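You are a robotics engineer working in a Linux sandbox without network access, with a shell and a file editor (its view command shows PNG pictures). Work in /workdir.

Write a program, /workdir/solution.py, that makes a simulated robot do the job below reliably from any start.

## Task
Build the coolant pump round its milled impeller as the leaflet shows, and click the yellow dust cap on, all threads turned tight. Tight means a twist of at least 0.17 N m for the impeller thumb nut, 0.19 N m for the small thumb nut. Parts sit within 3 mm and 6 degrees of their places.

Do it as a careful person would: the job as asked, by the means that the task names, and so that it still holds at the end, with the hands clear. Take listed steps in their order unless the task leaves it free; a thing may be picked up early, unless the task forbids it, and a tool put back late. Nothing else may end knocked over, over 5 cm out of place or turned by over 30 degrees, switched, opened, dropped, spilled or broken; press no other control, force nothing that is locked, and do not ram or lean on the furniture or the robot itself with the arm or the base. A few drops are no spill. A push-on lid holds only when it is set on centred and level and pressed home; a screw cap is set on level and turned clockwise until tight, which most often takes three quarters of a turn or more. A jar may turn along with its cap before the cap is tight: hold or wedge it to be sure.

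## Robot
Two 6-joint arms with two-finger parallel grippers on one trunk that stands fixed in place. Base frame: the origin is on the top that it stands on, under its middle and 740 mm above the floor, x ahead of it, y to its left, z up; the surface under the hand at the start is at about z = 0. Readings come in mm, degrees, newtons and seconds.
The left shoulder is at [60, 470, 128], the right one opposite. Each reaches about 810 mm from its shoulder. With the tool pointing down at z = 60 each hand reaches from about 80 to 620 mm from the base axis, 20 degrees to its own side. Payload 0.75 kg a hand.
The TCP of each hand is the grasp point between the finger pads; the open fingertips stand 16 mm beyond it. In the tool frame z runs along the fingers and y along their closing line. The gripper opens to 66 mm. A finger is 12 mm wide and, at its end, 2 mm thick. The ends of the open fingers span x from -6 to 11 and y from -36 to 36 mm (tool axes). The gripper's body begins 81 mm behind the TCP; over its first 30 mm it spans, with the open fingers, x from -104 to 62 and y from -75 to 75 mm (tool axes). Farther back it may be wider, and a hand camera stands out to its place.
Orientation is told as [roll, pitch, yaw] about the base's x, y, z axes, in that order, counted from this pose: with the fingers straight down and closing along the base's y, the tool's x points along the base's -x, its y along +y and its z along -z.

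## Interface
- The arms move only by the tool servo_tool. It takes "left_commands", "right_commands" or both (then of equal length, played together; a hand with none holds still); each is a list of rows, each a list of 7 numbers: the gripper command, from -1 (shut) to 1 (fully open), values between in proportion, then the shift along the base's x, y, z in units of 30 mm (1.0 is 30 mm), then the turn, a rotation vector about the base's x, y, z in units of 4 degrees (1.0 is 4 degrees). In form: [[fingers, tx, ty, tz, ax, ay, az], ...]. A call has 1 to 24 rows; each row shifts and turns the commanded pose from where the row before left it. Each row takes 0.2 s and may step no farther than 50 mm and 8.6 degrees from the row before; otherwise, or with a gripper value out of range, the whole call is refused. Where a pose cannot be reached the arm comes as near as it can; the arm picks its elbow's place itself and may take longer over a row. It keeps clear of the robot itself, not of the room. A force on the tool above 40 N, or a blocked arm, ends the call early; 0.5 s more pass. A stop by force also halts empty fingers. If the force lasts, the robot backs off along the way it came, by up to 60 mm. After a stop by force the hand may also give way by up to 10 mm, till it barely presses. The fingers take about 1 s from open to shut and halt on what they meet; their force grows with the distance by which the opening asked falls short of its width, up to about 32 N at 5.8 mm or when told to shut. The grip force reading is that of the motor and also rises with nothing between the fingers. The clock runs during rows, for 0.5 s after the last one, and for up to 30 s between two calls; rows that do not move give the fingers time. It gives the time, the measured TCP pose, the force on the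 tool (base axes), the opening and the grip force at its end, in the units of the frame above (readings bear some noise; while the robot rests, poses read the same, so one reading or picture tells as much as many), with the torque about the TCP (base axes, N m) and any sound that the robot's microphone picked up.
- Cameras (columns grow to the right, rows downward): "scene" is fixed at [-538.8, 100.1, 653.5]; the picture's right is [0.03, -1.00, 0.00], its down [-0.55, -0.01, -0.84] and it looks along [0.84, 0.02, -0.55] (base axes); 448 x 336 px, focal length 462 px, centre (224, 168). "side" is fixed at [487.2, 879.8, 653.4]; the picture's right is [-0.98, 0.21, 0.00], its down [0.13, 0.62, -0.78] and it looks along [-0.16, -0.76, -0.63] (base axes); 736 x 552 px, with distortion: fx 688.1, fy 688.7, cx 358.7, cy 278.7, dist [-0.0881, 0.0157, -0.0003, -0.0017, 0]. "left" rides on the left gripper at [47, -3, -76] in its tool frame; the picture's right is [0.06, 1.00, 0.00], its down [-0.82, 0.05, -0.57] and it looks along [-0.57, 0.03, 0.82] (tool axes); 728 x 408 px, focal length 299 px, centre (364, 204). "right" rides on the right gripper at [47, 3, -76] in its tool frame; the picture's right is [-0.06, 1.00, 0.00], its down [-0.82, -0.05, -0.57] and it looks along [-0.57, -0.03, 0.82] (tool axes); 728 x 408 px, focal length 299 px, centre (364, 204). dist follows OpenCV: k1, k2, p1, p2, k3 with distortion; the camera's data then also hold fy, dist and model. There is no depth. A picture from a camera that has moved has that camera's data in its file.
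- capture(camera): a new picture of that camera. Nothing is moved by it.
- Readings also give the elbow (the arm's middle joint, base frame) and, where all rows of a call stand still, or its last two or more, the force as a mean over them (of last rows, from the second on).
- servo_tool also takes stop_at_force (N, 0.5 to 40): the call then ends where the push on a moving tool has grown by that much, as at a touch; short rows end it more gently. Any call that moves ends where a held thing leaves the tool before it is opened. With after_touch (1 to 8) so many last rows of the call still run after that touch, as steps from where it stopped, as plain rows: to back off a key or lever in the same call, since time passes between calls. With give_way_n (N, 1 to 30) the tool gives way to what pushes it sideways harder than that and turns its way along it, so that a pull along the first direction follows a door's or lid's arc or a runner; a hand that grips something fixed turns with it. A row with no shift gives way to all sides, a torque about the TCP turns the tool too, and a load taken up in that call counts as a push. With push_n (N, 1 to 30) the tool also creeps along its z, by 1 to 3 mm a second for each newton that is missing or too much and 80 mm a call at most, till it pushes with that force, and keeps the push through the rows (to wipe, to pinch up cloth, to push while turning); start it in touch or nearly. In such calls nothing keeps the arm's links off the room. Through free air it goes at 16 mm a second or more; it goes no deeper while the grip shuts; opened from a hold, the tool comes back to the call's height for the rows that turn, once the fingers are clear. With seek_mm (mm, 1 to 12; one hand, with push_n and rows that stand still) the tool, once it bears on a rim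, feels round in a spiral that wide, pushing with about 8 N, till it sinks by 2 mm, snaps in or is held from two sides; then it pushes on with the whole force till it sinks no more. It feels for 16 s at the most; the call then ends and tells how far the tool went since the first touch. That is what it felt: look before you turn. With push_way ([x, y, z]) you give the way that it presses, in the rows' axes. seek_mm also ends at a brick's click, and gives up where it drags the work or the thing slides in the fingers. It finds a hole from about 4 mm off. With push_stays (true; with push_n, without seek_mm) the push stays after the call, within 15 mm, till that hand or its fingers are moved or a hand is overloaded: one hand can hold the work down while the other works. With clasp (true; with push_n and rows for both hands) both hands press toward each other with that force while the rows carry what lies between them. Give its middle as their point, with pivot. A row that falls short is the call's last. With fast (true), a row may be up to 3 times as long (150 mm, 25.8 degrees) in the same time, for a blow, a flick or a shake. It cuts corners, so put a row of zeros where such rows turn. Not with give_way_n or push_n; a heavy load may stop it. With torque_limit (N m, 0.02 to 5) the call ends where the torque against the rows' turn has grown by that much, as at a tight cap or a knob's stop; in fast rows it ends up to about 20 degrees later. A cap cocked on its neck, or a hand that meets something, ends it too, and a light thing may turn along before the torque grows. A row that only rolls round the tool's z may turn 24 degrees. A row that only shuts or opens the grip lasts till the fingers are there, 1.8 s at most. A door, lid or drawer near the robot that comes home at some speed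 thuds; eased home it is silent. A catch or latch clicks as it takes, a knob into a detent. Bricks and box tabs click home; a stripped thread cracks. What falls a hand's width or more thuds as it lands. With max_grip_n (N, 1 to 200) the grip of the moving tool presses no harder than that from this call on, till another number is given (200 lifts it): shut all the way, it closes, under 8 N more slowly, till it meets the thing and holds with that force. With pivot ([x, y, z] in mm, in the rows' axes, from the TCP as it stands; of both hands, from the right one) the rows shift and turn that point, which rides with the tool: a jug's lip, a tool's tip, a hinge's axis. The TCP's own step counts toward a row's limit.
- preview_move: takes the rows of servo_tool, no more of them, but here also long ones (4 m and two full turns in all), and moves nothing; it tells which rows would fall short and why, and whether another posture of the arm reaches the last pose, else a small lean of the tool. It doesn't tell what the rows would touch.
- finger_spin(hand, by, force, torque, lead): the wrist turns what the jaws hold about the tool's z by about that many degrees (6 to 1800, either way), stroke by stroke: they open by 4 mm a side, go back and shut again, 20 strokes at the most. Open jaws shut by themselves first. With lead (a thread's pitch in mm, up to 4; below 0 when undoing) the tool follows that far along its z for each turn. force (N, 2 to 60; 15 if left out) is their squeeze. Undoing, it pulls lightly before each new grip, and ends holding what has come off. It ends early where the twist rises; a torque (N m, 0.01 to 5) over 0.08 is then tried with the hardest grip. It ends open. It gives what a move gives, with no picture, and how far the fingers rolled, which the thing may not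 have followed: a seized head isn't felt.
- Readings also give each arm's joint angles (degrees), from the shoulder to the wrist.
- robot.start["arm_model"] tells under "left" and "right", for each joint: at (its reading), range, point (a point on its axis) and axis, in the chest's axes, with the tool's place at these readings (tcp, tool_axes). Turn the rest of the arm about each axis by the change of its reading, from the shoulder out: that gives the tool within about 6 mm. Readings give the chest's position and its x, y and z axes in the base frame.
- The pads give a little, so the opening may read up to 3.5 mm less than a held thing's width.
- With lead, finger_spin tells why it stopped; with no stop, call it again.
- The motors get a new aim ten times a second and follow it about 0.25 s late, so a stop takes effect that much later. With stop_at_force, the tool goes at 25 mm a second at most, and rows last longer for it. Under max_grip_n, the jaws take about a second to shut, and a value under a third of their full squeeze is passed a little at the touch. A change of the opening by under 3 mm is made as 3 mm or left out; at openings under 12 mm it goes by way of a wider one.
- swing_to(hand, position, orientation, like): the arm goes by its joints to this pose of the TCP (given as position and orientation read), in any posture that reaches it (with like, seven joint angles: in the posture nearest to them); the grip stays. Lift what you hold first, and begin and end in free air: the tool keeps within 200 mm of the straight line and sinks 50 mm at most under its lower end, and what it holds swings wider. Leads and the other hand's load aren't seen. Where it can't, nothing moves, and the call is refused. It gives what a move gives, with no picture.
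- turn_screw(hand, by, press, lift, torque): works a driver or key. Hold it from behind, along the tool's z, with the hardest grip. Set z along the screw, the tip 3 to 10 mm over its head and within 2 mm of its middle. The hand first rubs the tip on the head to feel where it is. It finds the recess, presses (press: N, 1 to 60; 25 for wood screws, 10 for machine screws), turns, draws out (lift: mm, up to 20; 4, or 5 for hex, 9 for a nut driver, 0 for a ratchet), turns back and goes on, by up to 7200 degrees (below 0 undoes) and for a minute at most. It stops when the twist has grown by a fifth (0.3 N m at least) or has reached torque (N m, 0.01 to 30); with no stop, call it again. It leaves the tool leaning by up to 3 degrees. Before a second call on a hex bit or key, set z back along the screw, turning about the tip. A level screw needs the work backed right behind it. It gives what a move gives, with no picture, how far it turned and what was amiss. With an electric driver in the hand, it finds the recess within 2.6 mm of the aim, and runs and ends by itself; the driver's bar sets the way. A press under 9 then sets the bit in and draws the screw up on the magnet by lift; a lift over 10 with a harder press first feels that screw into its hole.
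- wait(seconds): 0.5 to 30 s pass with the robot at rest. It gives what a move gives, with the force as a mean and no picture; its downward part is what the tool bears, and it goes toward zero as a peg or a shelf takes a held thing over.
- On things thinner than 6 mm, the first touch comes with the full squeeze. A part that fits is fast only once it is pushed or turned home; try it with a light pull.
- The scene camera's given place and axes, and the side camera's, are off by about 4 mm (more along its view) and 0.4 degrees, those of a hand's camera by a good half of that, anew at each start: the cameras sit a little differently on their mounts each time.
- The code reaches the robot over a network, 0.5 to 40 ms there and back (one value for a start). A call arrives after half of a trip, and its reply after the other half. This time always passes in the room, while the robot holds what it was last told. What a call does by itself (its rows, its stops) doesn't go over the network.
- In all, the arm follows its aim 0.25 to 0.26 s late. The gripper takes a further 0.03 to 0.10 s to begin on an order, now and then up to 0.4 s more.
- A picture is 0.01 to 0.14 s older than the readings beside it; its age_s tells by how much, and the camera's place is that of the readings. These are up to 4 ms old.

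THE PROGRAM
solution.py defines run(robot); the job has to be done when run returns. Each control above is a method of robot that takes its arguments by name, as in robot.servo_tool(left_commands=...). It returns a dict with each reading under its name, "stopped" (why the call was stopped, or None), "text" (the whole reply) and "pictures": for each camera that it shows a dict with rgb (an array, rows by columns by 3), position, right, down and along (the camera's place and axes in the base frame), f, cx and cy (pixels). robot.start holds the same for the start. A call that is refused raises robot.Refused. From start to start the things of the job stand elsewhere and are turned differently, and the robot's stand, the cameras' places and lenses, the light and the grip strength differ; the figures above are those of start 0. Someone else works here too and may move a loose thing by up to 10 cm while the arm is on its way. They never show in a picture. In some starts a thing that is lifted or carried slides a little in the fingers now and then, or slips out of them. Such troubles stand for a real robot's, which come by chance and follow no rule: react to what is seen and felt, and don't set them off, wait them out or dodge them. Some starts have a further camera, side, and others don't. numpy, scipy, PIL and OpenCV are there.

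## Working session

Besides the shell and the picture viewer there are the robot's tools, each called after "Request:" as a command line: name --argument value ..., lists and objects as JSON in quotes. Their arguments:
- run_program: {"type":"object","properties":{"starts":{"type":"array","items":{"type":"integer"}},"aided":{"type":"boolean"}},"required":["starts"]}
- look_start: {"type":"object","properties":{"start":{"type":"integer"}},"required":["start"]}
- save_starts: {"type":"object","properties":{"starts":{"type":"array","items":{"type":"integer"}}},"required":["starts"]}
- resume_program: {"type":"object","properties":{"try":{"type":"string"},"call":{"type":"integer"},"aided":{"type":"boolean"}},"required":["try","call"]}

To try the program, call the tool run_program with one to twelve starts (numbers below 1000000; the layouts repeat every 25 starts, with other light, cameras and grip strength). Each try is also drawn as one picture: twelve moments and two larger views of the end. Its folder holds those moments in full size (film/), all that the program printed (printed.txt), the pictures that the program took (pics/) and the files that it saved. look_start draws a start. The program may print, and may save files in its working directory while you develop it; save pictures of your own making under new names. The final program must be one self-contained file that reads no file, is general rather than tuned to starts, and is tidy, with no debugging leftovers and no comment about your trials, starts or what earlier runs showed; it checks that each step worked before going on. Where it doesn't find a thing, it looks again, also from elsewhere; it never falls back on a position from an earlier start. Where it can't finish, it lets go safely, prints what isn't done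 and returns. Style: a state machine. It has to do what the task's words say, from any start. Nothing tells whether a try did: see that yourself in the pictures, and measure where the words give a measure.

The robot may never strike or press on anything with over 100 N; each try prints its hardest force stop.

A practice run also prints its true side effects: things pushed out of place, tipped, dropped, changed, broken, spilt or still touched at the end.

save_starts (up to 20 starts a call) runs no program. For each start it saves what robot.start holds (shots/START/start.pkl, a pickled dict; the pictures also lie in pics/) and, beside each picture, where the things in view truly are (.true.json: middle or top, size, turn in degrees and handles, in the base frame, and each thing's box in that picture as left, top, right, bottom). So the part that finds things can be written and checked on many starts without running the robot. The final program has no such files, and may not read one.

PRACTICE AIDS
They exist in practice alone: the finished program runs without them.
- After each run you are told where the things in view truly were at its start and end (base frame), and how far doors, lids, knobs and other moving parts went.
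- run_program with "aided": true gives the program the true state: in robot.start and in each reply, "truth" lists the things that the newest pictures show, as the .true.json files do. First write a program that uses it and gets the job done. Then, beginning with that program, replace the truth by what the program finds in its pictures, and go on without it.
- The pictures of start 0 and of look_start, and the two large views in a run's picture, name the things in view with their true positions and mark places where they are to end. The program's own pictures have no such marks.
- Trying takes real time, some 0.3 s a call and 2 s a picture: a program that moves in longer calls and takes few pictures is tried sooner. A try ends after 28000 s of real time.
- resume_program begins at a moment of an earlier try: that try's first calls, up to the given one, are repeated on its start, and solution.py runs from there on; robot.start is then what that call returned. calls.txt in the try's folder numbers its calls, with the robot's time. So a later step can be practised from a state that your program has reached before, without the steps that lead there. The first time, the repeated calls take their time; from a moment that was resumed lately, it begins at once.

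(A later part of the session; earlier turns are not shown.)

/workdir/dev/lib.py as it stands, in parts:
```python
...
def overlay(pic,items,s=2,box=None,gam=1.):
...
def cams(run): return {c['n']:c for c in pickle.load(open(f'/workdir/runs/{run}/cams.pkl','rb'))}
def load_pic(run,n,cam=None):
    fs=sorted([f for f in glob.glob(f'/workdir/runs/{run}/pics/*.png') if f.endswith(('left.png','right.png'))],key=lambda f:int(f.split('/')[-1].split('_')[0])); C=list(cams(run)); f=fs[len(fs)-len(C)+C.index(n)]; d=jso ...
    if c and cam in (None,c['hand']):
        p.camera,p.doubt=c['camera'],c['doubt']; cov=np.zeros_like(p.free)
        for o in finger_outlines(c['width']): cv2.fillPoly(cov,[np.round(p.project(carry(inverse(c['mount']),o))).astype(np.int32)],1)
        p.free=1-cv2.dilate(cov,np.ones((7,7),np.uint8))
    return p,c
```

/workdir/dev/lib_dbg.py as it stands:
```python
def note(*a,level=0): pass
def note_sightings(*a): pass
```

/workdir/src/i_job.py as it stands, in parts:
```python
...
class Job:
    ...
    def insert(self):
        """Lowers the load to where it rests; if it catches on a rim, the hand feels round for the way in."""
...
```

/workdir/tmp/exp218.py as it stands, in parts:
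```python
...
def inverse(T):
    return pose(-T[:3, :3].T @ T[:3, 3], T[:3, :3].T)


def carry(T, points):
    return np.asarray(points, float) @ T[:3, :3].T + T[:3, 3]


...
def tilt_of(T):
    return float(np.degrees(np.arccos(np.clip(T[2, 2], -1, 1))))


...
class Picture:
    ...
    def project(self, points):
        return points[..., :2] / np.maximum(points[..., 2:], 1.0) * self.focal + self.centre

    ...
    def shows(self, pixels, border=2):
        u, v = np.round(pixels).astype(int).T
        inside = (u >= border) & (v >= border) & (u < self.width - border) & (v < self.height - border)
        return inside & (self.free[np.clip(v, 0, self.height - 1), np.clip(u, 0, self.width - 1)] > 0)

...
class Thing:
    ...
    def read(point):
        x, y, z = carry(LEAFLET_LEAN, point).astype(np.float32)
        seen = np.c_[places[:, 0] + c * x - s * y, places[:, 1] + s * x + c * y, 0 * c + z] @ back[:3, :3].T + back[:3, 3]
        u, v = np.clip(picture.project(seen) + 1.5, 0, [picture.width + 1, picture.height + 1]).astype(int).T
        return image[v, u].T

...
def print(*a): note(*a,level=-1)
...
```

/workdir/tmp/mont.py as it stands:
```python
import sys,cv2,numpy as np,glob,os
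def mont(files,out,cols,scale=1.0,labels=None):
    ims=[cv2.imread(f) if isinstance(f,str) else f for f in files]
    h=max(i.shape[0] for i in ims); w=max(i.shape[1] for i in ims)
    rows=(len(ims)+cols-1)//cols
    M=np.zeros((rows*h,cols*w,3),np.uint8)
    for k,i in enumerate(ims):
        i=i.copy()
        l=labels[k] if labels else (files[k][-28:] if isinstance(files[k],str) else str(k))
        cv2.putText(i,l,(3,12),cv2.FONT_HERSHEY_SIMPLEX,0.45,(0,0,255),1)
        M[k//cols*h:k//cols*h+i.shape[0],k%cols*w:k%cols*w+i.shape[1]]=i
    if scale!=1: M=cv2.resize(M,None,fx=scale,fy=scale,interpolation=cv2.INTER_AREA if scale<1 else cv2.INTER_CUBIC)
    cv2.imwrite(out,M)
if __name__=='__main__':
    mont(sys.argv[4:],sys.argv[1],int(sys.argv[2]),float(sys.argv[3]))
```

```bash
cd /workdir; cat > tmp/c7.py <<'E'
import sys; sys.path.insert(0,'/workdir/dev')
from lib import *
run='020_start214'; C=cams(run); ims=[]
for n,c in C.items():
    if n<283: continue
    t=[t for t in c['truth'] if t['name']=='impeller thumb nut']
    P=carry(inverse(c['camera']),[234,-104,10])
    if P[2]<0 or P[2]>330: continue
    p,c=load_pic(run,n); u,v=p.project(P)
    if p.shows(np.array([[u,v]]),30)[0]:
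        print(n,round(P[2]),t and t[0]); box=np.clip([u-50,v-50,u+50,v+50],0,None).astype(int); im=overlay(p,[],3,box); ims.append(cv2.resize(im,(280,280)))
ims=ims[:6]+ims[-6:]
cv2.imwrite('/workdir/tmp/v.png',np.vstack([np.hstack(ims[:6]),np.hstack(ims[-6:])]))
E
python3 tmp/c7.py | cut -c1-200 | (head -5; tail -2)
```

```text
289 228 {'name': 'impeller thumb nut', 'centre': [234.0, -104.0, 11.0], 'size': [22.0, 22.0, 21.0], 'yaw': -146.0, 'tilt': 120, 'foot_top_z': [-7.0, 28.0]}Traceback (most recent call last):
  File "/workdir/tmp/c7.py", line 11, in <module>
    print(n,round(P[2]),t and t[0]); box=np.clip([u-50,v-50,u+50,v+50],0,None).astype(int); im=overlay(p,[],3,box); ims.append(cv2.resize(im,(280,280)))
                                                                                               ~~~~~~~^^^^^^^^^^^^
  File "/workdir/dev/lib.py", line 17, in overlay
    if box: im=im[int(box[1]*s):int(box[3]*s),int(box[0]*s):int(box[2]*s)]
       ^^^
ValueError: The truth value of an array with more than one element is ambiguous. Use a.any() or a.all()
```

View /workdir/tmp/v.png

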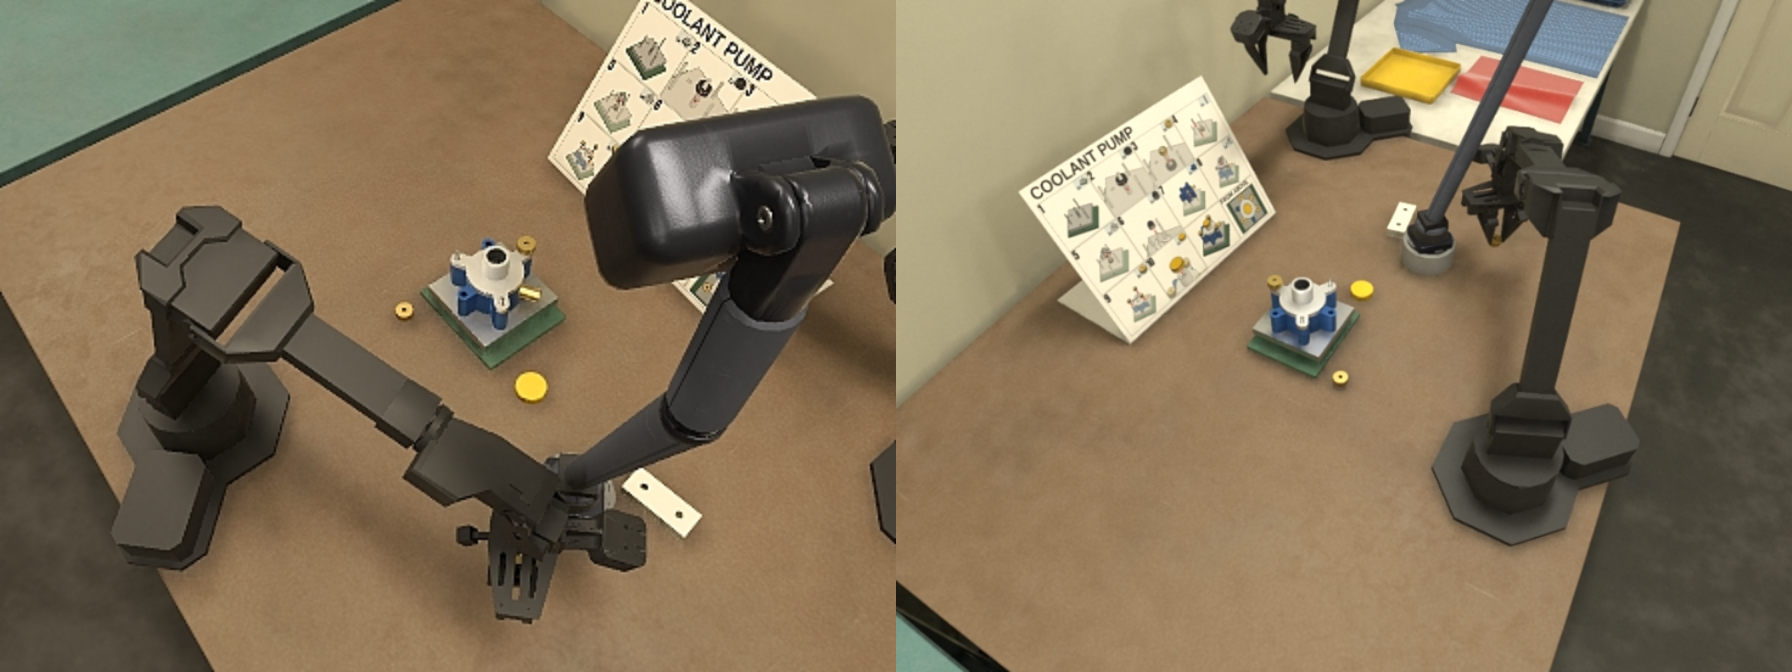

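```bash
cd /workdir; sed -i 's/0,None).astype(int); im/0,None).astype(int).tolist(); im/' tmp/c7.py; python3 tmp/c7.py | cut -c1-200 | tail -2; for r in runs/019_start103 runs/020_start217 runs/020_start214; do grep -B3 -A14 "slipped out" $r/log.txt | grep -v "^[23]" | cut -c1-170; echo; done | head -80
```

```text
515 318 {'name': 'impeller thumb nut', 'centre': [234.0, -104.0, 11.0], 'size': [22.0, 22.0, 21.0], 'yaw': -146.0, 'tilt': 120, 'foot_top_z': [-7.0, 28.0]}
517 154 {'name': 'impeller thumb nut', 'centre': [234.0, -104.0, 11.0], 'size': [22.0, 22.0, 21.0], 'yaw': -146.0, 'tilt': 120, 'foot_top_z': [-7.0, 28.0]}
1 [242]   at grasp [ 0.5  0.1 -0.4  0.1 -0.4 -0.5]
1 [244]   load share 0.47 [ 0.1  0.   0.1 -0.2 -0.  -0. ] w 20.60
0 [245]   stopped: stopped in row 7 (left hand): the held thing left the tool; the commanded pose is now the measured one
-1 [245] Trouble: the impeller thumb nut has slipped out of the fingers
0 [245] == recover impeller thumb nut t=262
0 [247] == find impeller thumb nut t=265
0 [247] == search impeller thumb nut t=265
1 [251]   sees casing-casing 424,179 0.84/0.3, inlet-cover 231,-249 0.70/0.3, impeller-nut 392,332 0.56/0.3, dust-cap -41,-148 0.41/0.3
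1 [251]   sees dowel-holder 144,-116 0.82/0.6, casing-casing 427,176 0.77/0.5, small-nut 24,-219 0.84/0.7, small-nut 157,92 0.80/0.6, dust-cap -45,-160 0.75/0.7, inlet-co
0 [251] == find impeller thumb nut t=0
0 [251] == approach impeller thumb nut t=0
0 [251]  plan left lean 0 direct True cost 3 [-23.5  13.8 114.5   1.1  52.1  -4. ] [395.2 327.5  -0.4]
1 [253]   sees impeller-nut 395,327 0.54/1.8
1 [253]  plan left lean 0 direct True cost -1 [-23.5  14.  114.5   1.1  51.8  -4. ] [395.2 327.2  -2.3]
0 [254] == pick impeller thumb nut t=0
1 [258]   spot share 0.61 [ 0.2 -0.   0.5  0.  -0.1 -0. ]

1 [266]   at grasp [ 0.5  0.1 -1.1 -0.2  0.2 -0.1]
1 [268]   load share 0.64 [-0.1  0.3 -0.  -0.4  0.1 -0. ] w 20.70
0 [269]   stopped: stopped in row 4 (left hand): the held thing left the tool; the commanded pose is now the measured one
-1 [269] Trouble: the impeller thumb nut has slipped out of the fingers
0 [269] == recover impeller thumb nut t=279
0 [272] == carry_on impeller thumb nut t=284
0 [272] == find impeller thumb nut t=284
0 [272] == search impeller thumb nut t=284
1 [275]   sees dowel-holder 144,-146 0.86/0.4, casing-casing 163,322 0.80/0.3, small-nut 43,-180 0.89/0.4, small-nut -63,-59 0.86/0.4, small-nut 60,-107 0.85/0.4, inlet-c
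1 [275]   sees casing-casing 161,323 0.91/0.5, dowel-holder 142,-149 0.90/0.7, inlet-cover 260,-89 0.83/0.6, dust-cap 157,16 0.85/0.6, small-nut -66,-61 0.80/0.7, small-n
0 [275] == find impeller thumb nut t=0
0 [275] == approach impeller thumb nut t=0
0 [275]  plan left lean 0 direct True cost 3 [-70.7   3.  130.8   3.2  47.9   2.4] [161.4 197.2  -0.7]
1 [278]   sees dust-cap 162,14 0.95/1.1, impeller-nut 166,195 0.72/1.8
1 [278]  plan left lean 0 direct True cost -1 [-70.1   3.5 130.    3.2  48.1   3.1] [165.8 194.8  -0.5]
0 [279] == pick impeller thumb nut t=0
--
1 [373]   at grasp [-0.5 -0.4 -0.1 -0.1 -0.2 -0.2]
1 [375]   load share 0.92 [ 0.4 -0.1 -0.1 -0.   0.3 -0.2] w 7.80
0 [377]   stopped: stopped in row 3 (left hand): the held thing left the tool; the commanded pose is now the measured one
-1 [377] Trouble: the casing has slipped out of the fingers
0 [377] == recover casing t=434
0 [380] == carry_on casing t=437
0 [380] == find casing t=437
0 [380] == search casing t=437
1 [383]   sees dowel-holder 144,-146 0.86/0.4, casing-casing 192,305 0.80/0.3, small-nut 43,-180 0.88/0.4, small-nut -63,-59 0.86/0.4, small-nut 60,-107 0.85/0.4, inlet-c
1 [383]   sees casing-casing 190,305 0.90/0.5, dowel-holder 142,-149 0.90/0.7, inlet-cover 260,-89 0.83/0.6, dust-cap 157,16 0.83/0.6, small-nut -66,-61 0.80/0.7, small-n
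0 [383] == find casing t=0
0 [383] == approach casing t=0
0 [383]  plan left lean 0 direct True cost 11 [-45.5 -19.3 149.1   3.2  51.7 -47.6] [190.1 305.2  -6. ]
1 [386]   sees casing-casing 192,299 0.81/1.3
1 [386]  plan left lean 0 direct True cost 7 [-46.5 -19.  147.6   3.2  52.9 -48.8] [191.8 299.   -0.8]
0 [387] == pick casing t=0

1 [282]   overview [ 99.3 123.1  90.4  84.8  95.4  87.4  78.6  80.8]
0 [283]   stopped: stopped in row 5 (right hand): the held thing left the tool; the commanded pose is now the measured one
-1 [283] Trouble: the impeller thumb nut has slipped out of the fingers
0 [283] == recover impeller thumb nut t=302
0 [286] == carry_on impeller thumb nut t=305
0 [286] == check impeller thumb nut t=305
1 [287]   pedestal True share 0.69 n 175 [ 0.4 -0.7 -1.3 -0.5  0.1  0.1]
0 [287]  CHECK impeller thumb nut share 0.16 n 35 [ 0.3 -0.3  0.2  0.3  0.2  0. ] seat 0.16 others 0.22
1 [289]   pedestal True share 0.82 n 201 [ 0.6 -2.6 -0.3 -0.2  0.3  0.4]
0 [289]  CHECK impeller thumb nut share 0.38 n 49 [-0.7  0.5  1.6  0.1 -0.5 -0. ] seat 0.26 others 0.23
1 [291]   pedestal True share 0.80 n 203 [-1.8  2.1 -0.6 -0.2  0.2 -0.3]
0 [291]  CHECK impeller thumb nut share 0.40 n 49 [-0.8 -1.3  1.1 -0.2  0.6 -0. ] seat 0.24 others 0.26
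1 [294]   pedestal True share 0.75 n 196 [ 0.1 -0.7  0.2 -0.   0.3 -0.3]
0 [294]  CHECK impeller thumb nut share 0.39 n 48 [ 0.2  0.6  1.8 -0.6 -0.1  0. ] seat 0.21 others 0.21
```

View /workdir/tmp/v.png

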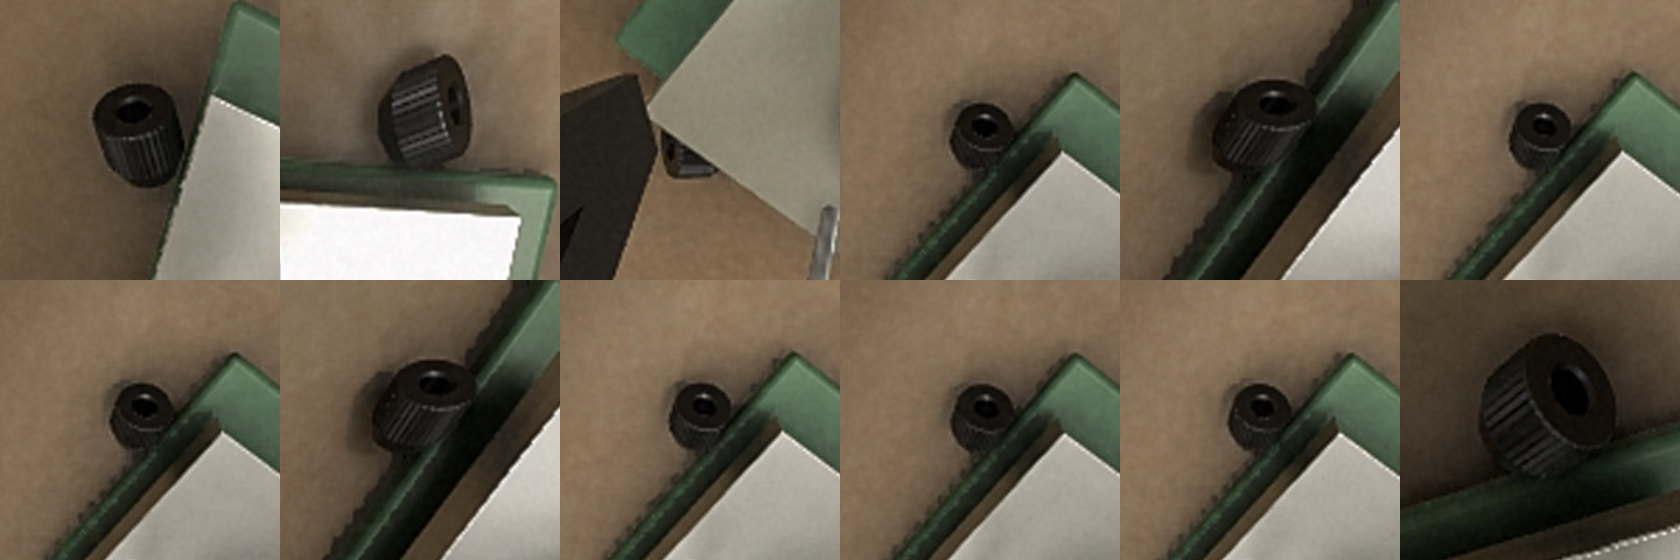

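```bash
cd /workdir; W=170 dev/lg 020_start217 1 | awk -F'[][]' '$2>=245 && $2<=270' | grep -v "sees \|overview"; cat > tmp/c8.py <<'E'
import sys; sys.path.insert(0,'/workdir/dev')
from lib import *
for run in sorted(glob.glob('/workdir/runs/0[12][089]_*')):
    run=run.split('/')[-1]; last=-99
    try: C=cams(run)
    except: continue
    for n,c in C.items():
        if c['load']=='impeller thumb nut':
            if n-last>12:
                T=c['camera']@inverse(c['mount']); t=[t for t in c['truth'] if t['name']=='impeller thumb nut'] if c['truth'] else []
                print(run,n,c['hand'],'w',c['width'],'held',c['held'][:3,3],'tilt',round(tilt_of(c['held'])),'true foot',t and t[0]['foot_top_z'],t and t[0]['centre'], 'dropped' if f'[{n+1}] Trouble' in open(f'/workdir/runs/{run}/log.txt').read() else '')
            last=n
E
python3 tmp/c8.py
```

```text
[246]   load share 0.69 [-0.   0.   0.  -0.1  0.  -0. ] w 20.70
[252]   lower 3.00 [0.  0.  0.3] [-0.3, 2.5, 13.4]
[252]   set down at [167.4 194.6   0.3] 13.40
[255] == approach impeller thumb nut t=264
[255]  plan left lean 0 direct True cost 3 [-69.8   3.6 129.8   3.2  48.3   3.3] [167.4 194.6   0. ]
[257]  plan left lean 0 direct True cost -1 [-69.6   3.6 129.9   3.2  48.1   3.5] [168.2 195.1  -0.6]
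[258] == pick impeller thumb nut t=0
[262]   spot share 0.72 [ 0.2 -0.1  0.5 -0.   0.  -0. ]
[266]   at grasp [ 0.5  0.1 -1.1 -0.2  0.2 -0.1]
[268]   load share 0.64 [-0.1  0.3 -0.  -0.4  0.1 -0. ] w 20.70
[269]   stopped: stopped in row 4 (left hand): the held thing left the tool; the commanded pose is now the measured one
[269] Trouble: the impeller thumb nut has slipped out of the fingers
[269] == recover impeller thumb nut t=279
018_start0 246 left w 20.9 held [-0.38 -0.   19.15] tilt 180 true foot [0.0, 21.0] [406.0, 253.0, 11.0] 
018_start16 242 left w 20.5 held [-0.27  0.01 18.5 ] tilt 180 true foot [0.0, 21.0] [514.0, 440.0, 11.0] 
019_start103 244 left w 20.6 held [-0.32 -0.01 19.17] tilt 180 true foot [0.0, 21.0] [387.0, 313.0, 11.0] dropped
019_start103 264 left w 20.6 held [ 0.13 -0.   18.71] tilt 180 true foot [0.0, 21.0] [395.0, 328.0, 11.0] 
019_start104 240 left w 20.4 held [ 0.14  0.   19.03] tilt 180 true foot [0.0, 21.0] [177.0, 265.0, 11.0] 
019_start109 268 left w 21.0 held [ 1.26 -0.   19.53] tilt 172 true foot [0.0, 21.0] [591.0, 230.0, 11.0] 
019_start109 295 left w 20.8 held [-0.42  0.02 18.88] tilt 180 true foot [0.0, 21.0] [155.0, 189.0, 11.0] 
019_start110 245 left w 20.6 held [ 0.14 -0.01 18.22] tilt 180 true foot [0.0, 21.0] [311.0, 224.0, 11.0] 
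019_start116 256 left w 20.5 held [ 0.37  0.01 18.33] tilt 179 true foot [0.0, 21.0] [514.0, 439.0, 11.0] 
019_start116 313 left w 20.2 held [-0.62 -0.   18.39] tilt 180 true foot [93.0, 114.0] [310.0, 80.0, 103.0] 
019_start123 266 left w 20.7 held [ 0.58 -0.   19.21] tilt 180 true foot [0.0, 21.0] [199.0, 211.0, 11.0] 
020_start201 257 left w 21.1 held [-1.34 -0.01 17.06] tilt 179 true foot [0.0, 21.0] [355.0, 502.0, 11.0] 
020_start202 282 left w 20.9 held [-0.29 -0.01 18.29] tilt 180 true foot [0.0, 21.0] [265.0, 198.0, 11.0] 
020_start205 245 left w 20.5 held [ 0.2  -0.01 18.36] tilt 180 true foot [0.0, 21.0] [513.0, 246.0, 11.0] 
020_start207 282 left w 21.1 held [-0.18  0.02 16.83] tilt 179 true foot [0.0, 21.0] [402.0, 178.0, 11.0] 
020_start211 245 left w 20.3 held [-1.61 -0.   16.85] tilt 180 true foot [0.0, 21.0] [458.0, 378.0, 11.0] 
020_start212 256 right w 20.4 held [ 0.39 -0.   19.29] tilt 173 true foot [0.0, 21.0] [438.0, -40.0, 11.0] 
020_start212 285 left w 20.8 held [ 0.35 -0.01 18.91] tilt 180 true foot [0.0, 21.0] [136.0, -14.0, 11.0] 
020_start213 256 left w 20.3 held [-0.99  0.01 17.95] tilt 172 true foot [0.0, 21.0] [596.0, 248.0, 11.0] 
020_start213 283 left w 20.4 held [-0.13  0.01 19.22] tilt 180 true foot [0.0, 21.0] [146.0, 117.0, 11.0] 
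020_start214 279 right w 20.9 held [-0.6   0.01 17.72] tilt 179 true foot [0.0, 21.0] [332.0, -151.0, 11.0] 
020_start217 241 left w 20.7 held [ 3.21  0.01 20.95] tilt 164 true foot [0.0, 21.0] [518.0, 96.0, 11.0] 
020_start217 268 left w 20.7 held [-1.4  -0.   18.92] tilt 180 true foot [0.0, 21.0] [164.0, 197.0, 11.0] dropped
020_start217 289 left w 20.7 held [-0.34 -0.01 18.51] tilt 180 true foot [0.0, 21.0] [161.0, 197.0, 11.0] 
020_start218 243 left w 20.5 held [-0.48  0.01 18.54] tilt 180 true foot [0.0, 21.0] [408.0, 218.0, 11.0] 
```

```bash
cd /workdir && ls && wc -l src/*.py && cat dev/build.sh && ls runs | tail -30
```

```text
bak
dev
pics
runs
shots
solution.py
src
start0
tmp
   90 src/a_geom.py
  110 src/b_shape.py
  201 src/c_parts.py
  183 src/d_vision.py
  365 src/e_arm.py
  165 src/f_sight.py
  116 src/g_room.py
  197 src/h_plan.py
  532 src/i_job.py
 1959 total
#!/bin/bash
# build.sh final | build.sh [FROM-checkpoint] [stop-state stop-step]
cd /workdir
if [ "$1" = final ]; then cat src/*.py | grep -v '#dbg' > solution.py
else cat src/*.py dev/x_dbg.py > solution.py; echo "FROM='$1'; STOP_AT=('$2',${3:-0})" >> solution.py; fi
python3 -c "import ast;ast.parse(open('solution.py').read())"
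013_start14
014_start14
014_start4
015_start6
016_start6
017_start6
018_start0
018_start16
018_start2
018_start23
019_start103
019_start104
019_start109
019_start110
019_start116
019_start123
020_start201
020_start202
020_start205
020_start207
020_start208
020_start211
020_start212
020_start213
020_start214
020_start215
020_start217
020_start218
021_start218
022_start205
```

```bash
cd /workdir && cat src/a_geom.py src/b_shape.py src/c_parts.py
```

```text
"""Builds the coolant pump with two soft arms, guided by the hand cameras.

Lengths are in mm, angles in degrees, poses are 4 x 4 matrices.
"""
import contextlib
import copy
import itertools
from collections import Counter

import cv2
import numpy as np
from scipy.linalg import block_diag
from scipy.spatial.transform import Rotation

# ------------------------------------------------------------------ geometry

DOWN = np.diag([-1.0, 1.0, -1.0])      # tool axes at roll = pitch = yaw = 0
UP = np.array([0.0, 0.0, 1.0])
norm = np.linalg.norm


def rot(vector):
    return cv2.Rodrigues(np.radians(np.asarray(vector, float)))[0]


def rot_z(angle):
    return rot([0, 0, angle])


def rotvec(matrix):
    return Rotation.from_matrix(matrix).as_rotvec(degrees=True)


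def pose(position=(0, 0, 0), axes=None):
    result = np.eye(4)
    result[:3, 3] = position
    if axes is not None:
        result[:3, :3] = axes
    return result


def inverse(T):
    return pose(-T[:3, :3].T @ T[:3, 3], T[:3, :3].T)


def carry(T, points):
    return np.asarray(points, float) @ T[:3, :3].T + T[:3, 3]


def nudge(T, step):
    """T moved by a shift and a turn that are given in its own axes."""
    return T @ pose(step[:3], rot(step[3:6]))


def step_between(A, B):
    D = inverse(A) @ B
    return np.r_[D[:3, 3], rotvec(D[:3, :3])]


def shifted(T, shift):
    return pose(T[:3, 3] + np.asarray(shift, float), T[:3, :3])


def polar(radius, angle, z=0.0):
    a = np.radians(angle)
    return np.array([radius * np.cos(a), radius * np.sin(a), z])


def bearing(vector):
    return float(np.degrees(np.arctan2(vector[1], vector[0])))


def wrap(angle, period=360.0):
    return (angle + period / 2) % period - period / 2


def tilt_of(T):
    return float(np.degrees(np.arccos(np.clip(T[2, 2], -1, 1))))


def righting(axis):
    """The least turn that makes an axis point straight up."""
    normal = np.cross(axis, UP)
    return rot(normal / max(norm(normal), 1e-9) * np.degrees(np.arctan2(norm(normal), axis[2])))


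def level(T):
    return pose(T[:3, 3], righting(T[:3, 2]) @ T[:3, :3])


# -------------------------------------------------------------------- shapes

class Shape:
    """The edges that a part shows, and the solids that hide them. z is up, z = 0 its foot."""

    def __init__(self):
        self.points = np.zeros((0, 3))
        self.tangents = np.zeros((0, 3))
        self.weights = np.zeros(0)
        self.walls = np.zeros((0, 6))       # x, y, z, radius, side, weight of a round wall's outline
        self.cylinders = []                 # x, y, outer radius, bore radius, foot, top
        self.boxes = []                     # x, y, turn, half length, half width, foot, top

    def _edge(self, points, tangents, weight):
        self.points = np.vstack([self.points, points])
        self.tangents = np.vstack([self.tangents, tangents])
        self.weights = np.r_[self.weights, np.full(len(points), weight)]

    def line(self, a, b, count, weight=1.0):
        a, b = np.array(a, float), np.array(b, float)
        along = (np.arange(count)[:, None] + 0.5) / count
        self._edge(a + (b - a) * along, np.tile((b - a) / norm(b - a), (count, 1)), weight)

    def outline(self, corners, count, weight=1.0):
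        for a, b in zip(corners, corners[1:] + corners[:1]):
            self.line(a, b, count, weight)

    def circle(self, centre, radius, z, count, weight=1.0, arc=(0, 360)):
        a = np.radians(arc[0] + (arc[1] - arc[0]) * (np.arange(count) + 0.5) / count)
        ring = np.c_[np.cos(a), np.sin(a), 0 * a]
        self._edge([centre[0], centre[1], z] + radius * ring, np.cross(UP, ring), weight)

    def wall(self, centre, radius, foot, top, count, weight=1.0, bore=0.0):
        heights = foot + (top - foot) * (np.arange(count) + 0.5) / max(count, 1)
        rows = [[centre[0], centre[1], z, radius, side, weight] for z in heights for side in (-1, 1)]
        self.walls = np.vstack([self.walls, *rows])
        self.cylinders.append((centre[0], centre[1], radius, bore, foot, top))

    def box(self, centre, turn, half_length, half_width, foot, top):
        self.boxes.append((centre[0], centre[1], turn, half_length, half_width, foot, top))

    def joined(self, other, turn=0.0, lift=0.0, at=(0, 0), weight=1.0):
        """This shape with another one standing on it."""
        T = pose([at[0], at[1], lift], rot_z(turn))
        both = Shape()
        both.points = np.vstack([self.points, carry(T, other.points)])
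        both.tangents = np.vstack([self.tangents, other.tangents @ T[:3, :3].T])
        both.weights = np.r_[self.weights, other.weights * weight]
        walls = np.c_[carry(T, other.walls[:, :3]), other.walls[:, 3:] * [1, 1, weight]]
        both.walls = np.vstack([self.walls, walls])
        both.cylinders = self.cylinders + [(*carry(T, [x, y, 0])[:2], r, bore, z0 + lift, z1 + lift)
                                           for x, y, r, bore, z0, z1 in other.cylinders]
        both.boxes = self.boxes + [(*carry(T, [x, y, 0])[:2], a + turn, hx, hy, z0 + lift, z1 + lift)
                                   for x, y, a, hx, hy, z0, z1 in other.boxes]
        return both

    def edges(self, eye):
        """Points, tangents and weights of all edges, with the outlines as seen from eye."""
        centre, radius, side = self.walls[:, :3], self.walls[:, 3], self.walls[:, 4]
        offset = eye[:2] - centre[:, :2]
        distance = np.maximum(norm(offset, axis=1), 1e-6)
        a = np.arctan2(offset[:, 1], offset[:, 0]) + side * np.arccos(np.minimum(radius / distance, 1))
        rim = centre + radius[:, None] * np.c_[np.cos(a), np.sin(a), 0 * a]
        return (np.vstack([self.points, rim]), np.vstack([self.tangents, np.tile(UP, (len(rim), 1))]),
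                np.r_[self.weights, self.walls[:, 5] * (distance > 1.5 * radius)])

    def hides(self, points, eye, margin=-0.25):
        """Which points lie behind a solid, grown by margin, as seen from eye."""
        ray = eye - points
        ray[np.abs(ray) < 1e-9] = 1e-9
        hidden = np.zeros(len(points), bool)

        def span(start, slope, low, high):
            a, b = (low - margin - start) / slope, (high + margin - start) / slope
            return np.maximum(np.minimum(a, b), 0), np.minimum(np.maximum(a, b), 1)

        flat = ray[:, :2]
        for x, y, radius, bore, foot, top in self.cylinders:
            t0, t1 = span(points[:, 2], ray[:, 2], foot, top)
            start = points[:, :2] - (x, y)
            nearest = np.clip(-(start * flat).sum(1) / (flat * flat).sum(1), t0, t1)
            r0, r1, least = (norm(start + flat * t[:, None], axis=1) for t in (t0, t1, nearest))
            hidden |= (t1 > t0) & (least < radius + margin) & (np.maximum(r0, r1) > bore - margin)
        for x, y, turn, half_length, half_width, foot, top in self.boxes:
            axes = rot_z(turn)
            start, slope = (points - (x, y, 0)) @ axes, ray @ axes + 1e-12
            spans = [span(start[:, i], slope[:, i], low, high) for i, (low, high) in
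                     enumerate([(-half_length, half_length), (-half_width, half_width), (foot, top)])]
            hidden |= np.min([s[1] for s in spans], 0) > np.max([s[0] for s in spans], 0)
        return hidden

    def gap(self, points):
        """How far each point lies from the nearest solid."""
        x, y, z = np.moveaxis(points, -1, 0)
        least = np.full(x.shape, 1e4)

        def outside(*beyond):
            return np.sqrt(sum(np.maximum(d, 0) ** 2 for d in beyond)) + np.minimum(np.max(beyond, 0), 0)

        for cx, cy, radius, bore, foot, top in self.cylinders:
            r = np.hypot(x - cx, y - cy)
            across = np.maximum(r - radius, bore - r) if bore else r - radius
            least = np.minimum(least, outside(across, np.maximum(foot - z, z - top)))
        for cx, cy, turn, half_length, half_width, foot, top in self.boxes:
            c, s, _ = polar(1, turn)
            u, v = c * (x - cx) + s * (y - cy), c * (y - cy) - s * (x - cx)
            least = np.minimum(least, outside(abs(u) - half_length, abs(v) - half_width, np.maximum(foot - z, z - top)))
        return least


# --------------------------------------------------------------------- parts

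MOUNTS = {"left": pose([47, -3, -76], rot([-28.08, -26.44, 83.63])),      # the hand cameras in the tool frame
          "right": pose([47, 3, -76], rot([-26.86, -28.51, 90.21]))}
TIP = np.array([3.7, 0.0, 15.5])        # the middle between the fingertips in the tool frame


def finger_points(points, width, side):
    return (np.array(points, float) + [0, width / 2, 0]) * [1, side, 1]


def fingers_shape(width):
    shape = Shape()
    for side in (-1, 1):
        shape.line(*finger_points([(8.5, 2.2, 16), (17.86, 21.7, -30)], width, side), 14)
        shape.line(*finger_points([(8.5, -0.04, 15.6), (-1, -0.14, 15.45)], width, side), 8)
        shape.line(*finger_points([(-1.2, -0.09, 15), (-21.38, 5.57, -40)], width, side), 14)
    return shape


def finger_outlines(width):
    blade = [(8.5, 2.2, 16), (8.6, 0, 15.6), (-1.2, -0.1, 15.4), (-32.4, 8.7, -70), (-32.4, 90, -70), (21.9, 30.2, -50)]
    knee = [(25.5, 14, -40), (25.5, 90, -40), (-32.4, 200, -70), (-32.4, 14, -70)]
    return [finger_points(points, width, side) for points in (blade, knee) for side in (-1, 1)]


def hand_balls(width):
    """Balls (x, y, z, radius) that fill the hand."""
    balls = [(x, y, -95, 20) for x in (-14, 14) for y in (-57, -28, 0, 28, 57)]
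    balls += [(-78, 0, -110, 31), (-45, 0, -115, 22), (48, 0, -86, 17), (0, 0, -135, 35), (0, 0, -175, 35)]
    for z in (14.5, 11, 6, 0, -8, -17, -27, -38, -50, -64):
        back, front, inner, outer = (np.interp(-z, (-15.5, 30, 48), run) for run in
                                     ((-1.2, -17.7, -25), (8.6, 17.9, 25), (0, 4.7, 6.5), (2.2, 21.7, 27)))
        radius = (outer - inner) / 2
        balls += [(x, side * (width / 2 + inner + radius), z, radius) for side in (-1, 1)
                  for x in np.linspace(back + 0.7 * radius, front - 0.7 * radius, 3)]
    return np.array(balls, float)


AXIS = (0, 0)
STUDS, STUD_CIRCLE, STUD_TOP = (90, 210, 330), 53.0, 101.0
HOLES, HOLE_CIRCLE = (150, 270), 52.0
PLATE, SHAFT_TOP = 39.0, 98.7
POCKETS, POCKET_FLOOR = (-25.0, 25.0), 4.0      # where the pins stand in their holder


def rectangle(x, y, z):
    return [(x, y, z), (-x, y, z), (-x, -y, z), (x, -y, z)]


def pedestal_shape():
    shape = Shape()
    shape.outline(rectangle(62, 64, PLATE), 14)
    shape.outline(rectangle(62, 64, 25), 6, 0.3)
    shape.outline(rectangle(79.5, 66.8, 6), 6, 0.3)
    shape.box(AXIS, 0, 62, 64, 25, PLATE)
    shape.box(AXIS, 0, 79.5, 66.8, 0, 6)
    for angle in HOLES:
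        shape.circle(polar(HOLE_CIRCLE, angle), 4.2, PLATE, 10)
    for angle in STUDS:
        shape.wall(polar(STUD_CIRCLE, angle), 2.76, PLATE, STUD_TOP - 1, 8)
        shape.circle(polar(STUD_CIRCLE, angle), 2.0, STUD_TOP - 0.2, 6, 0.7)
    shape.wall(AXIS, 5.9, PLATE, 57, 3)
    shape.circle(AXIS, 5.9, PLATE, 10, 0.5)
    shape.circle(AXIS, 5.9, 57, 10, 0.5)
    shape.wall(AXIS, 5.55, 57, 78, 3, 0.3)
    shape.wall(AXIS, 3.93, 78, SHAFT_TOP - 1, 3)
    shape.circle(AXIS, 3.0, SHAFT_TOP, 8)
    return shape


def ring_shape(radius, bore, foot, top, chamfer, rim=None):
    shape = Shape()
    shape.circle(AXIS, rim or radius, top - chamfer, 28)
    shape.circle(AXIS, bore, top, 16)
    shape.circle(AXIS, bore, foot, 16)
    shape.circle(AXIS, radius, foot + chamfer, 28, 0.5)
    shape.wall(AXIS, radius, foot + chamfer, top - chamfer, 2, bore=bore)
    return shape


def pin_shape():
    shape = Shape()
    shape.wall(AXIS, 3.95, 1, 39, 10)
    shape.circle(AXIS, 2.85, 40, 10)
    shape.circle(AXIS, 3.95, 1, 12, 0.7)
    return shape


def holder_shape():
    shape = Shape()
    shape.outline(rectangle(45, 18, 20), 10)
    shape.outline(rectangle(45, 18, 0), 6, 0.4)
    shape.box(AXIS, 0, 45, 18, 0, 20)
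    for x in POCKETS:
        shape.circle((x, 0), 4.8, 20, 10, 0.3)
    return shape


def impeller_shape():
    shape = Shape()
    shape.circle(AXIS, 28, 2, 36, 0.7)
    shape.circle(AXIS, 10.5, 31, 24)
    shape.outline([polar(5.95, angle, 31) for angle in range(0, 360, 60)], 4)
    shape.wall(AXIS, 28, 0, 2, 0)
    shape.wall(AXIS, 22, 2, 11, 0)
    shape.wall(AXIS, 10.5, 22, 31, 2, 0.5, bore=5)
    shape.wall(AXIS, 10.5, 11, 22, 0)
    return shape


def impeller_nut_shape():
    shape = Shape()
    shape.circle(AXIS, 10.9, 0, 24)
    for radius, foot, top, count in ((10.9, 0, 11.6, 3), (8, 11.6, 17.2, 0), (3, 17.2, 20.4, 0)):
        shape.wall(AXIS, radius, foot, top, count)
        shape.circle(AXIS, radius, top, int(2 * radius) + 4, 0.6)
    return shape


def eared_shape(ears, bore, top):
    """A disc with rounded ears, each given by its angle, reach, half width and hole."""
    shape, radius = Shape(), 38.0
    for (angle, reach, half, hole), (later, _, later_half, _) in zip(ears, ears[1:] + ears[:1]):
        arc = (angle + np.degrees(np.arcsin(half / radius)),
               angle + (later - angle) % 360 - np.degrees(np.arcsin(later_half / radius)))
        for z, count, weight in ((top, 8, 1.0), (0, 6, 0.4)):
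            shape.circle(polar(reach, angle), half, z, count, weight, (angle - 90, angle + 90))
            shape.circle(AXIS, radius, z, 2 + int((arc[1] - arc[0]) / 12), weight, arc)
            for side in (polar(half, angle + 90), polar(half, angle - 90)):
                shape.line(polar(37, angle, z) + side, polar(reach, angle, z) + side, count // 2, weight)
        shape.circle(polar(reach, angle), hole, top, 8)
        shape.wall(polar(reach, angle), half, 0, top, int(top // 12), 0.5, bore=hole)
        shape.box(polar((reach - hole + 35) / 2, angle), angle, (reach - hole - 35) / 2, half, 0, top)
    shape.wall(AXIS, radius, 0, top, int(top // 12), 0.5, bore=bore)
    return shape


def casing_shape():
    ears = [(angle, STUD_CIRCLE, 9.5, 3.5) for angle in STUDS] + [(angle, HOLE_CIRCLE, 9.0, 4.55) for angle in HOLES]
    shape = eared_shape(sorted(ears), 30, 40)
    shape.circle(AXIS, 30, 40, 30)
    shape.circle(AXIS, 30, 0, 20, 0.4)
    shape.box(polar(60, 30), 30, 22, 7, 13, 27)
    return shape


def cover_shape():
    shape = eared_shape([(angle, STUD_CIRCLE, 9.5, 3.5) for angle in STUDS], 12.75, 8)
    shape.wall(AXIS, 17.5, 8, 37.5, 4, 0.5, bore=12.75)
    shape.circle(AXIS, 17.5, 8, 16, 0.3)
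    shape.circle(AXIS, 16.9, 38, 20, 0.5)
    shape.circle(AXIS, 12.75, 38, 20)
    return shape


def cap_shape():
    shape = Shape()
    shape.circle(AXIS, 20.4, 12, 36)
    shape.circle(AXIS, 20.4, 0, 36, 0.6)
    shape.wall(AXIS, 20.4, 0, 12, 2)
    return shape


def leaflet_shape():
    """The leaflet's board; it stands on its lower edge and faces -y."""
    shape = Shape()
    shape.outline([(210, 0, 0), (-210, 0, 0), (-210, 0, 306), (210, 0, 306)], 16)
    return shape


TABLE, WHITE, BLACK, YELLOW, GREEN, BLUE = range(6)


class Kind:
    """A kind of part: its looks, its size and where the fingertips take it."""

    def __init__(self, name, shape, colours, radius, height, period=0, width=0, grip_z=0, squeeze=200, weight=0.2):
        self.name, self.shape, self.colours, self.radius, self.height = name, shape, colours, radius, height
        self.period = period        # the turn after which it looks the same; 0 for a round part
        self.width, self.grip_z, self.squeeze, self.weight = width, grip_z, squeeze, weight

    def balls(self):
        size = min(self.radius, self.height / 2)
        return np.array([(*polar(self.radius - size, angle, z), size) for angle in range(0, 360, 60)
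                         for z in {size, self.height - size}])


SEAL = Kind("shaft seal", ring_shape(13.9, 6.3, 0, 9, 0.55), [BLACK], 14, 9, width=28, grip_z=2.5, squeeze=12)
SPACER = Kind("bronze spacer", ring_shape(10.35, 6.2, 0, 9, 0.65), [YELLOW, WHITE], 10.5, 9, width=21, grip_z=2.5)
PIN = Kind("dowel pin", pin_shape(), [WHITE], 4, 40, width=8, grip_z=26)
IMPELLER = Kind("impeller", impeller_shape(), [WHITE], 28, 31, 60, width=19.5, grip_z=23, weight=0.5)
IMPELLER_NUT = Kind("impeller thumb nut", impeller_nut_shape(), [BLACK], 11, 21, width=22, grip_z=3.5)
CASING = Kind("casing", casing_shape(), [BLUE], 64, 40, 360, width=8, grip_z=29, weight=3.5)
COVER = Kind("inlet cover", cover_shape(), [WHITE], 62.5, 38, 120, width=35, grip_z=22, weight=2.5)
NUT = Kind("small thumb nut", ring_shape(12.2, 3.2, 5.0, 16, 0.4, 11.9), [YELLOW, WHITE], 12.5, 16, width=25, grip_z=7.5)
CAP = Kind("dust cap", cap_shape(), [YELLOW], 20.5, 13, width=41, grip_z=4, squeeze=12)
HOLDER = Kind("dowel holder", holder_shape(), [WHITE], 48, 20, 180)
LOOSE = (SEAL, SPACER, IMPELLER, IMPELLER_NUT, CASING, COVER, NUT, CAP, HOLDER)
```

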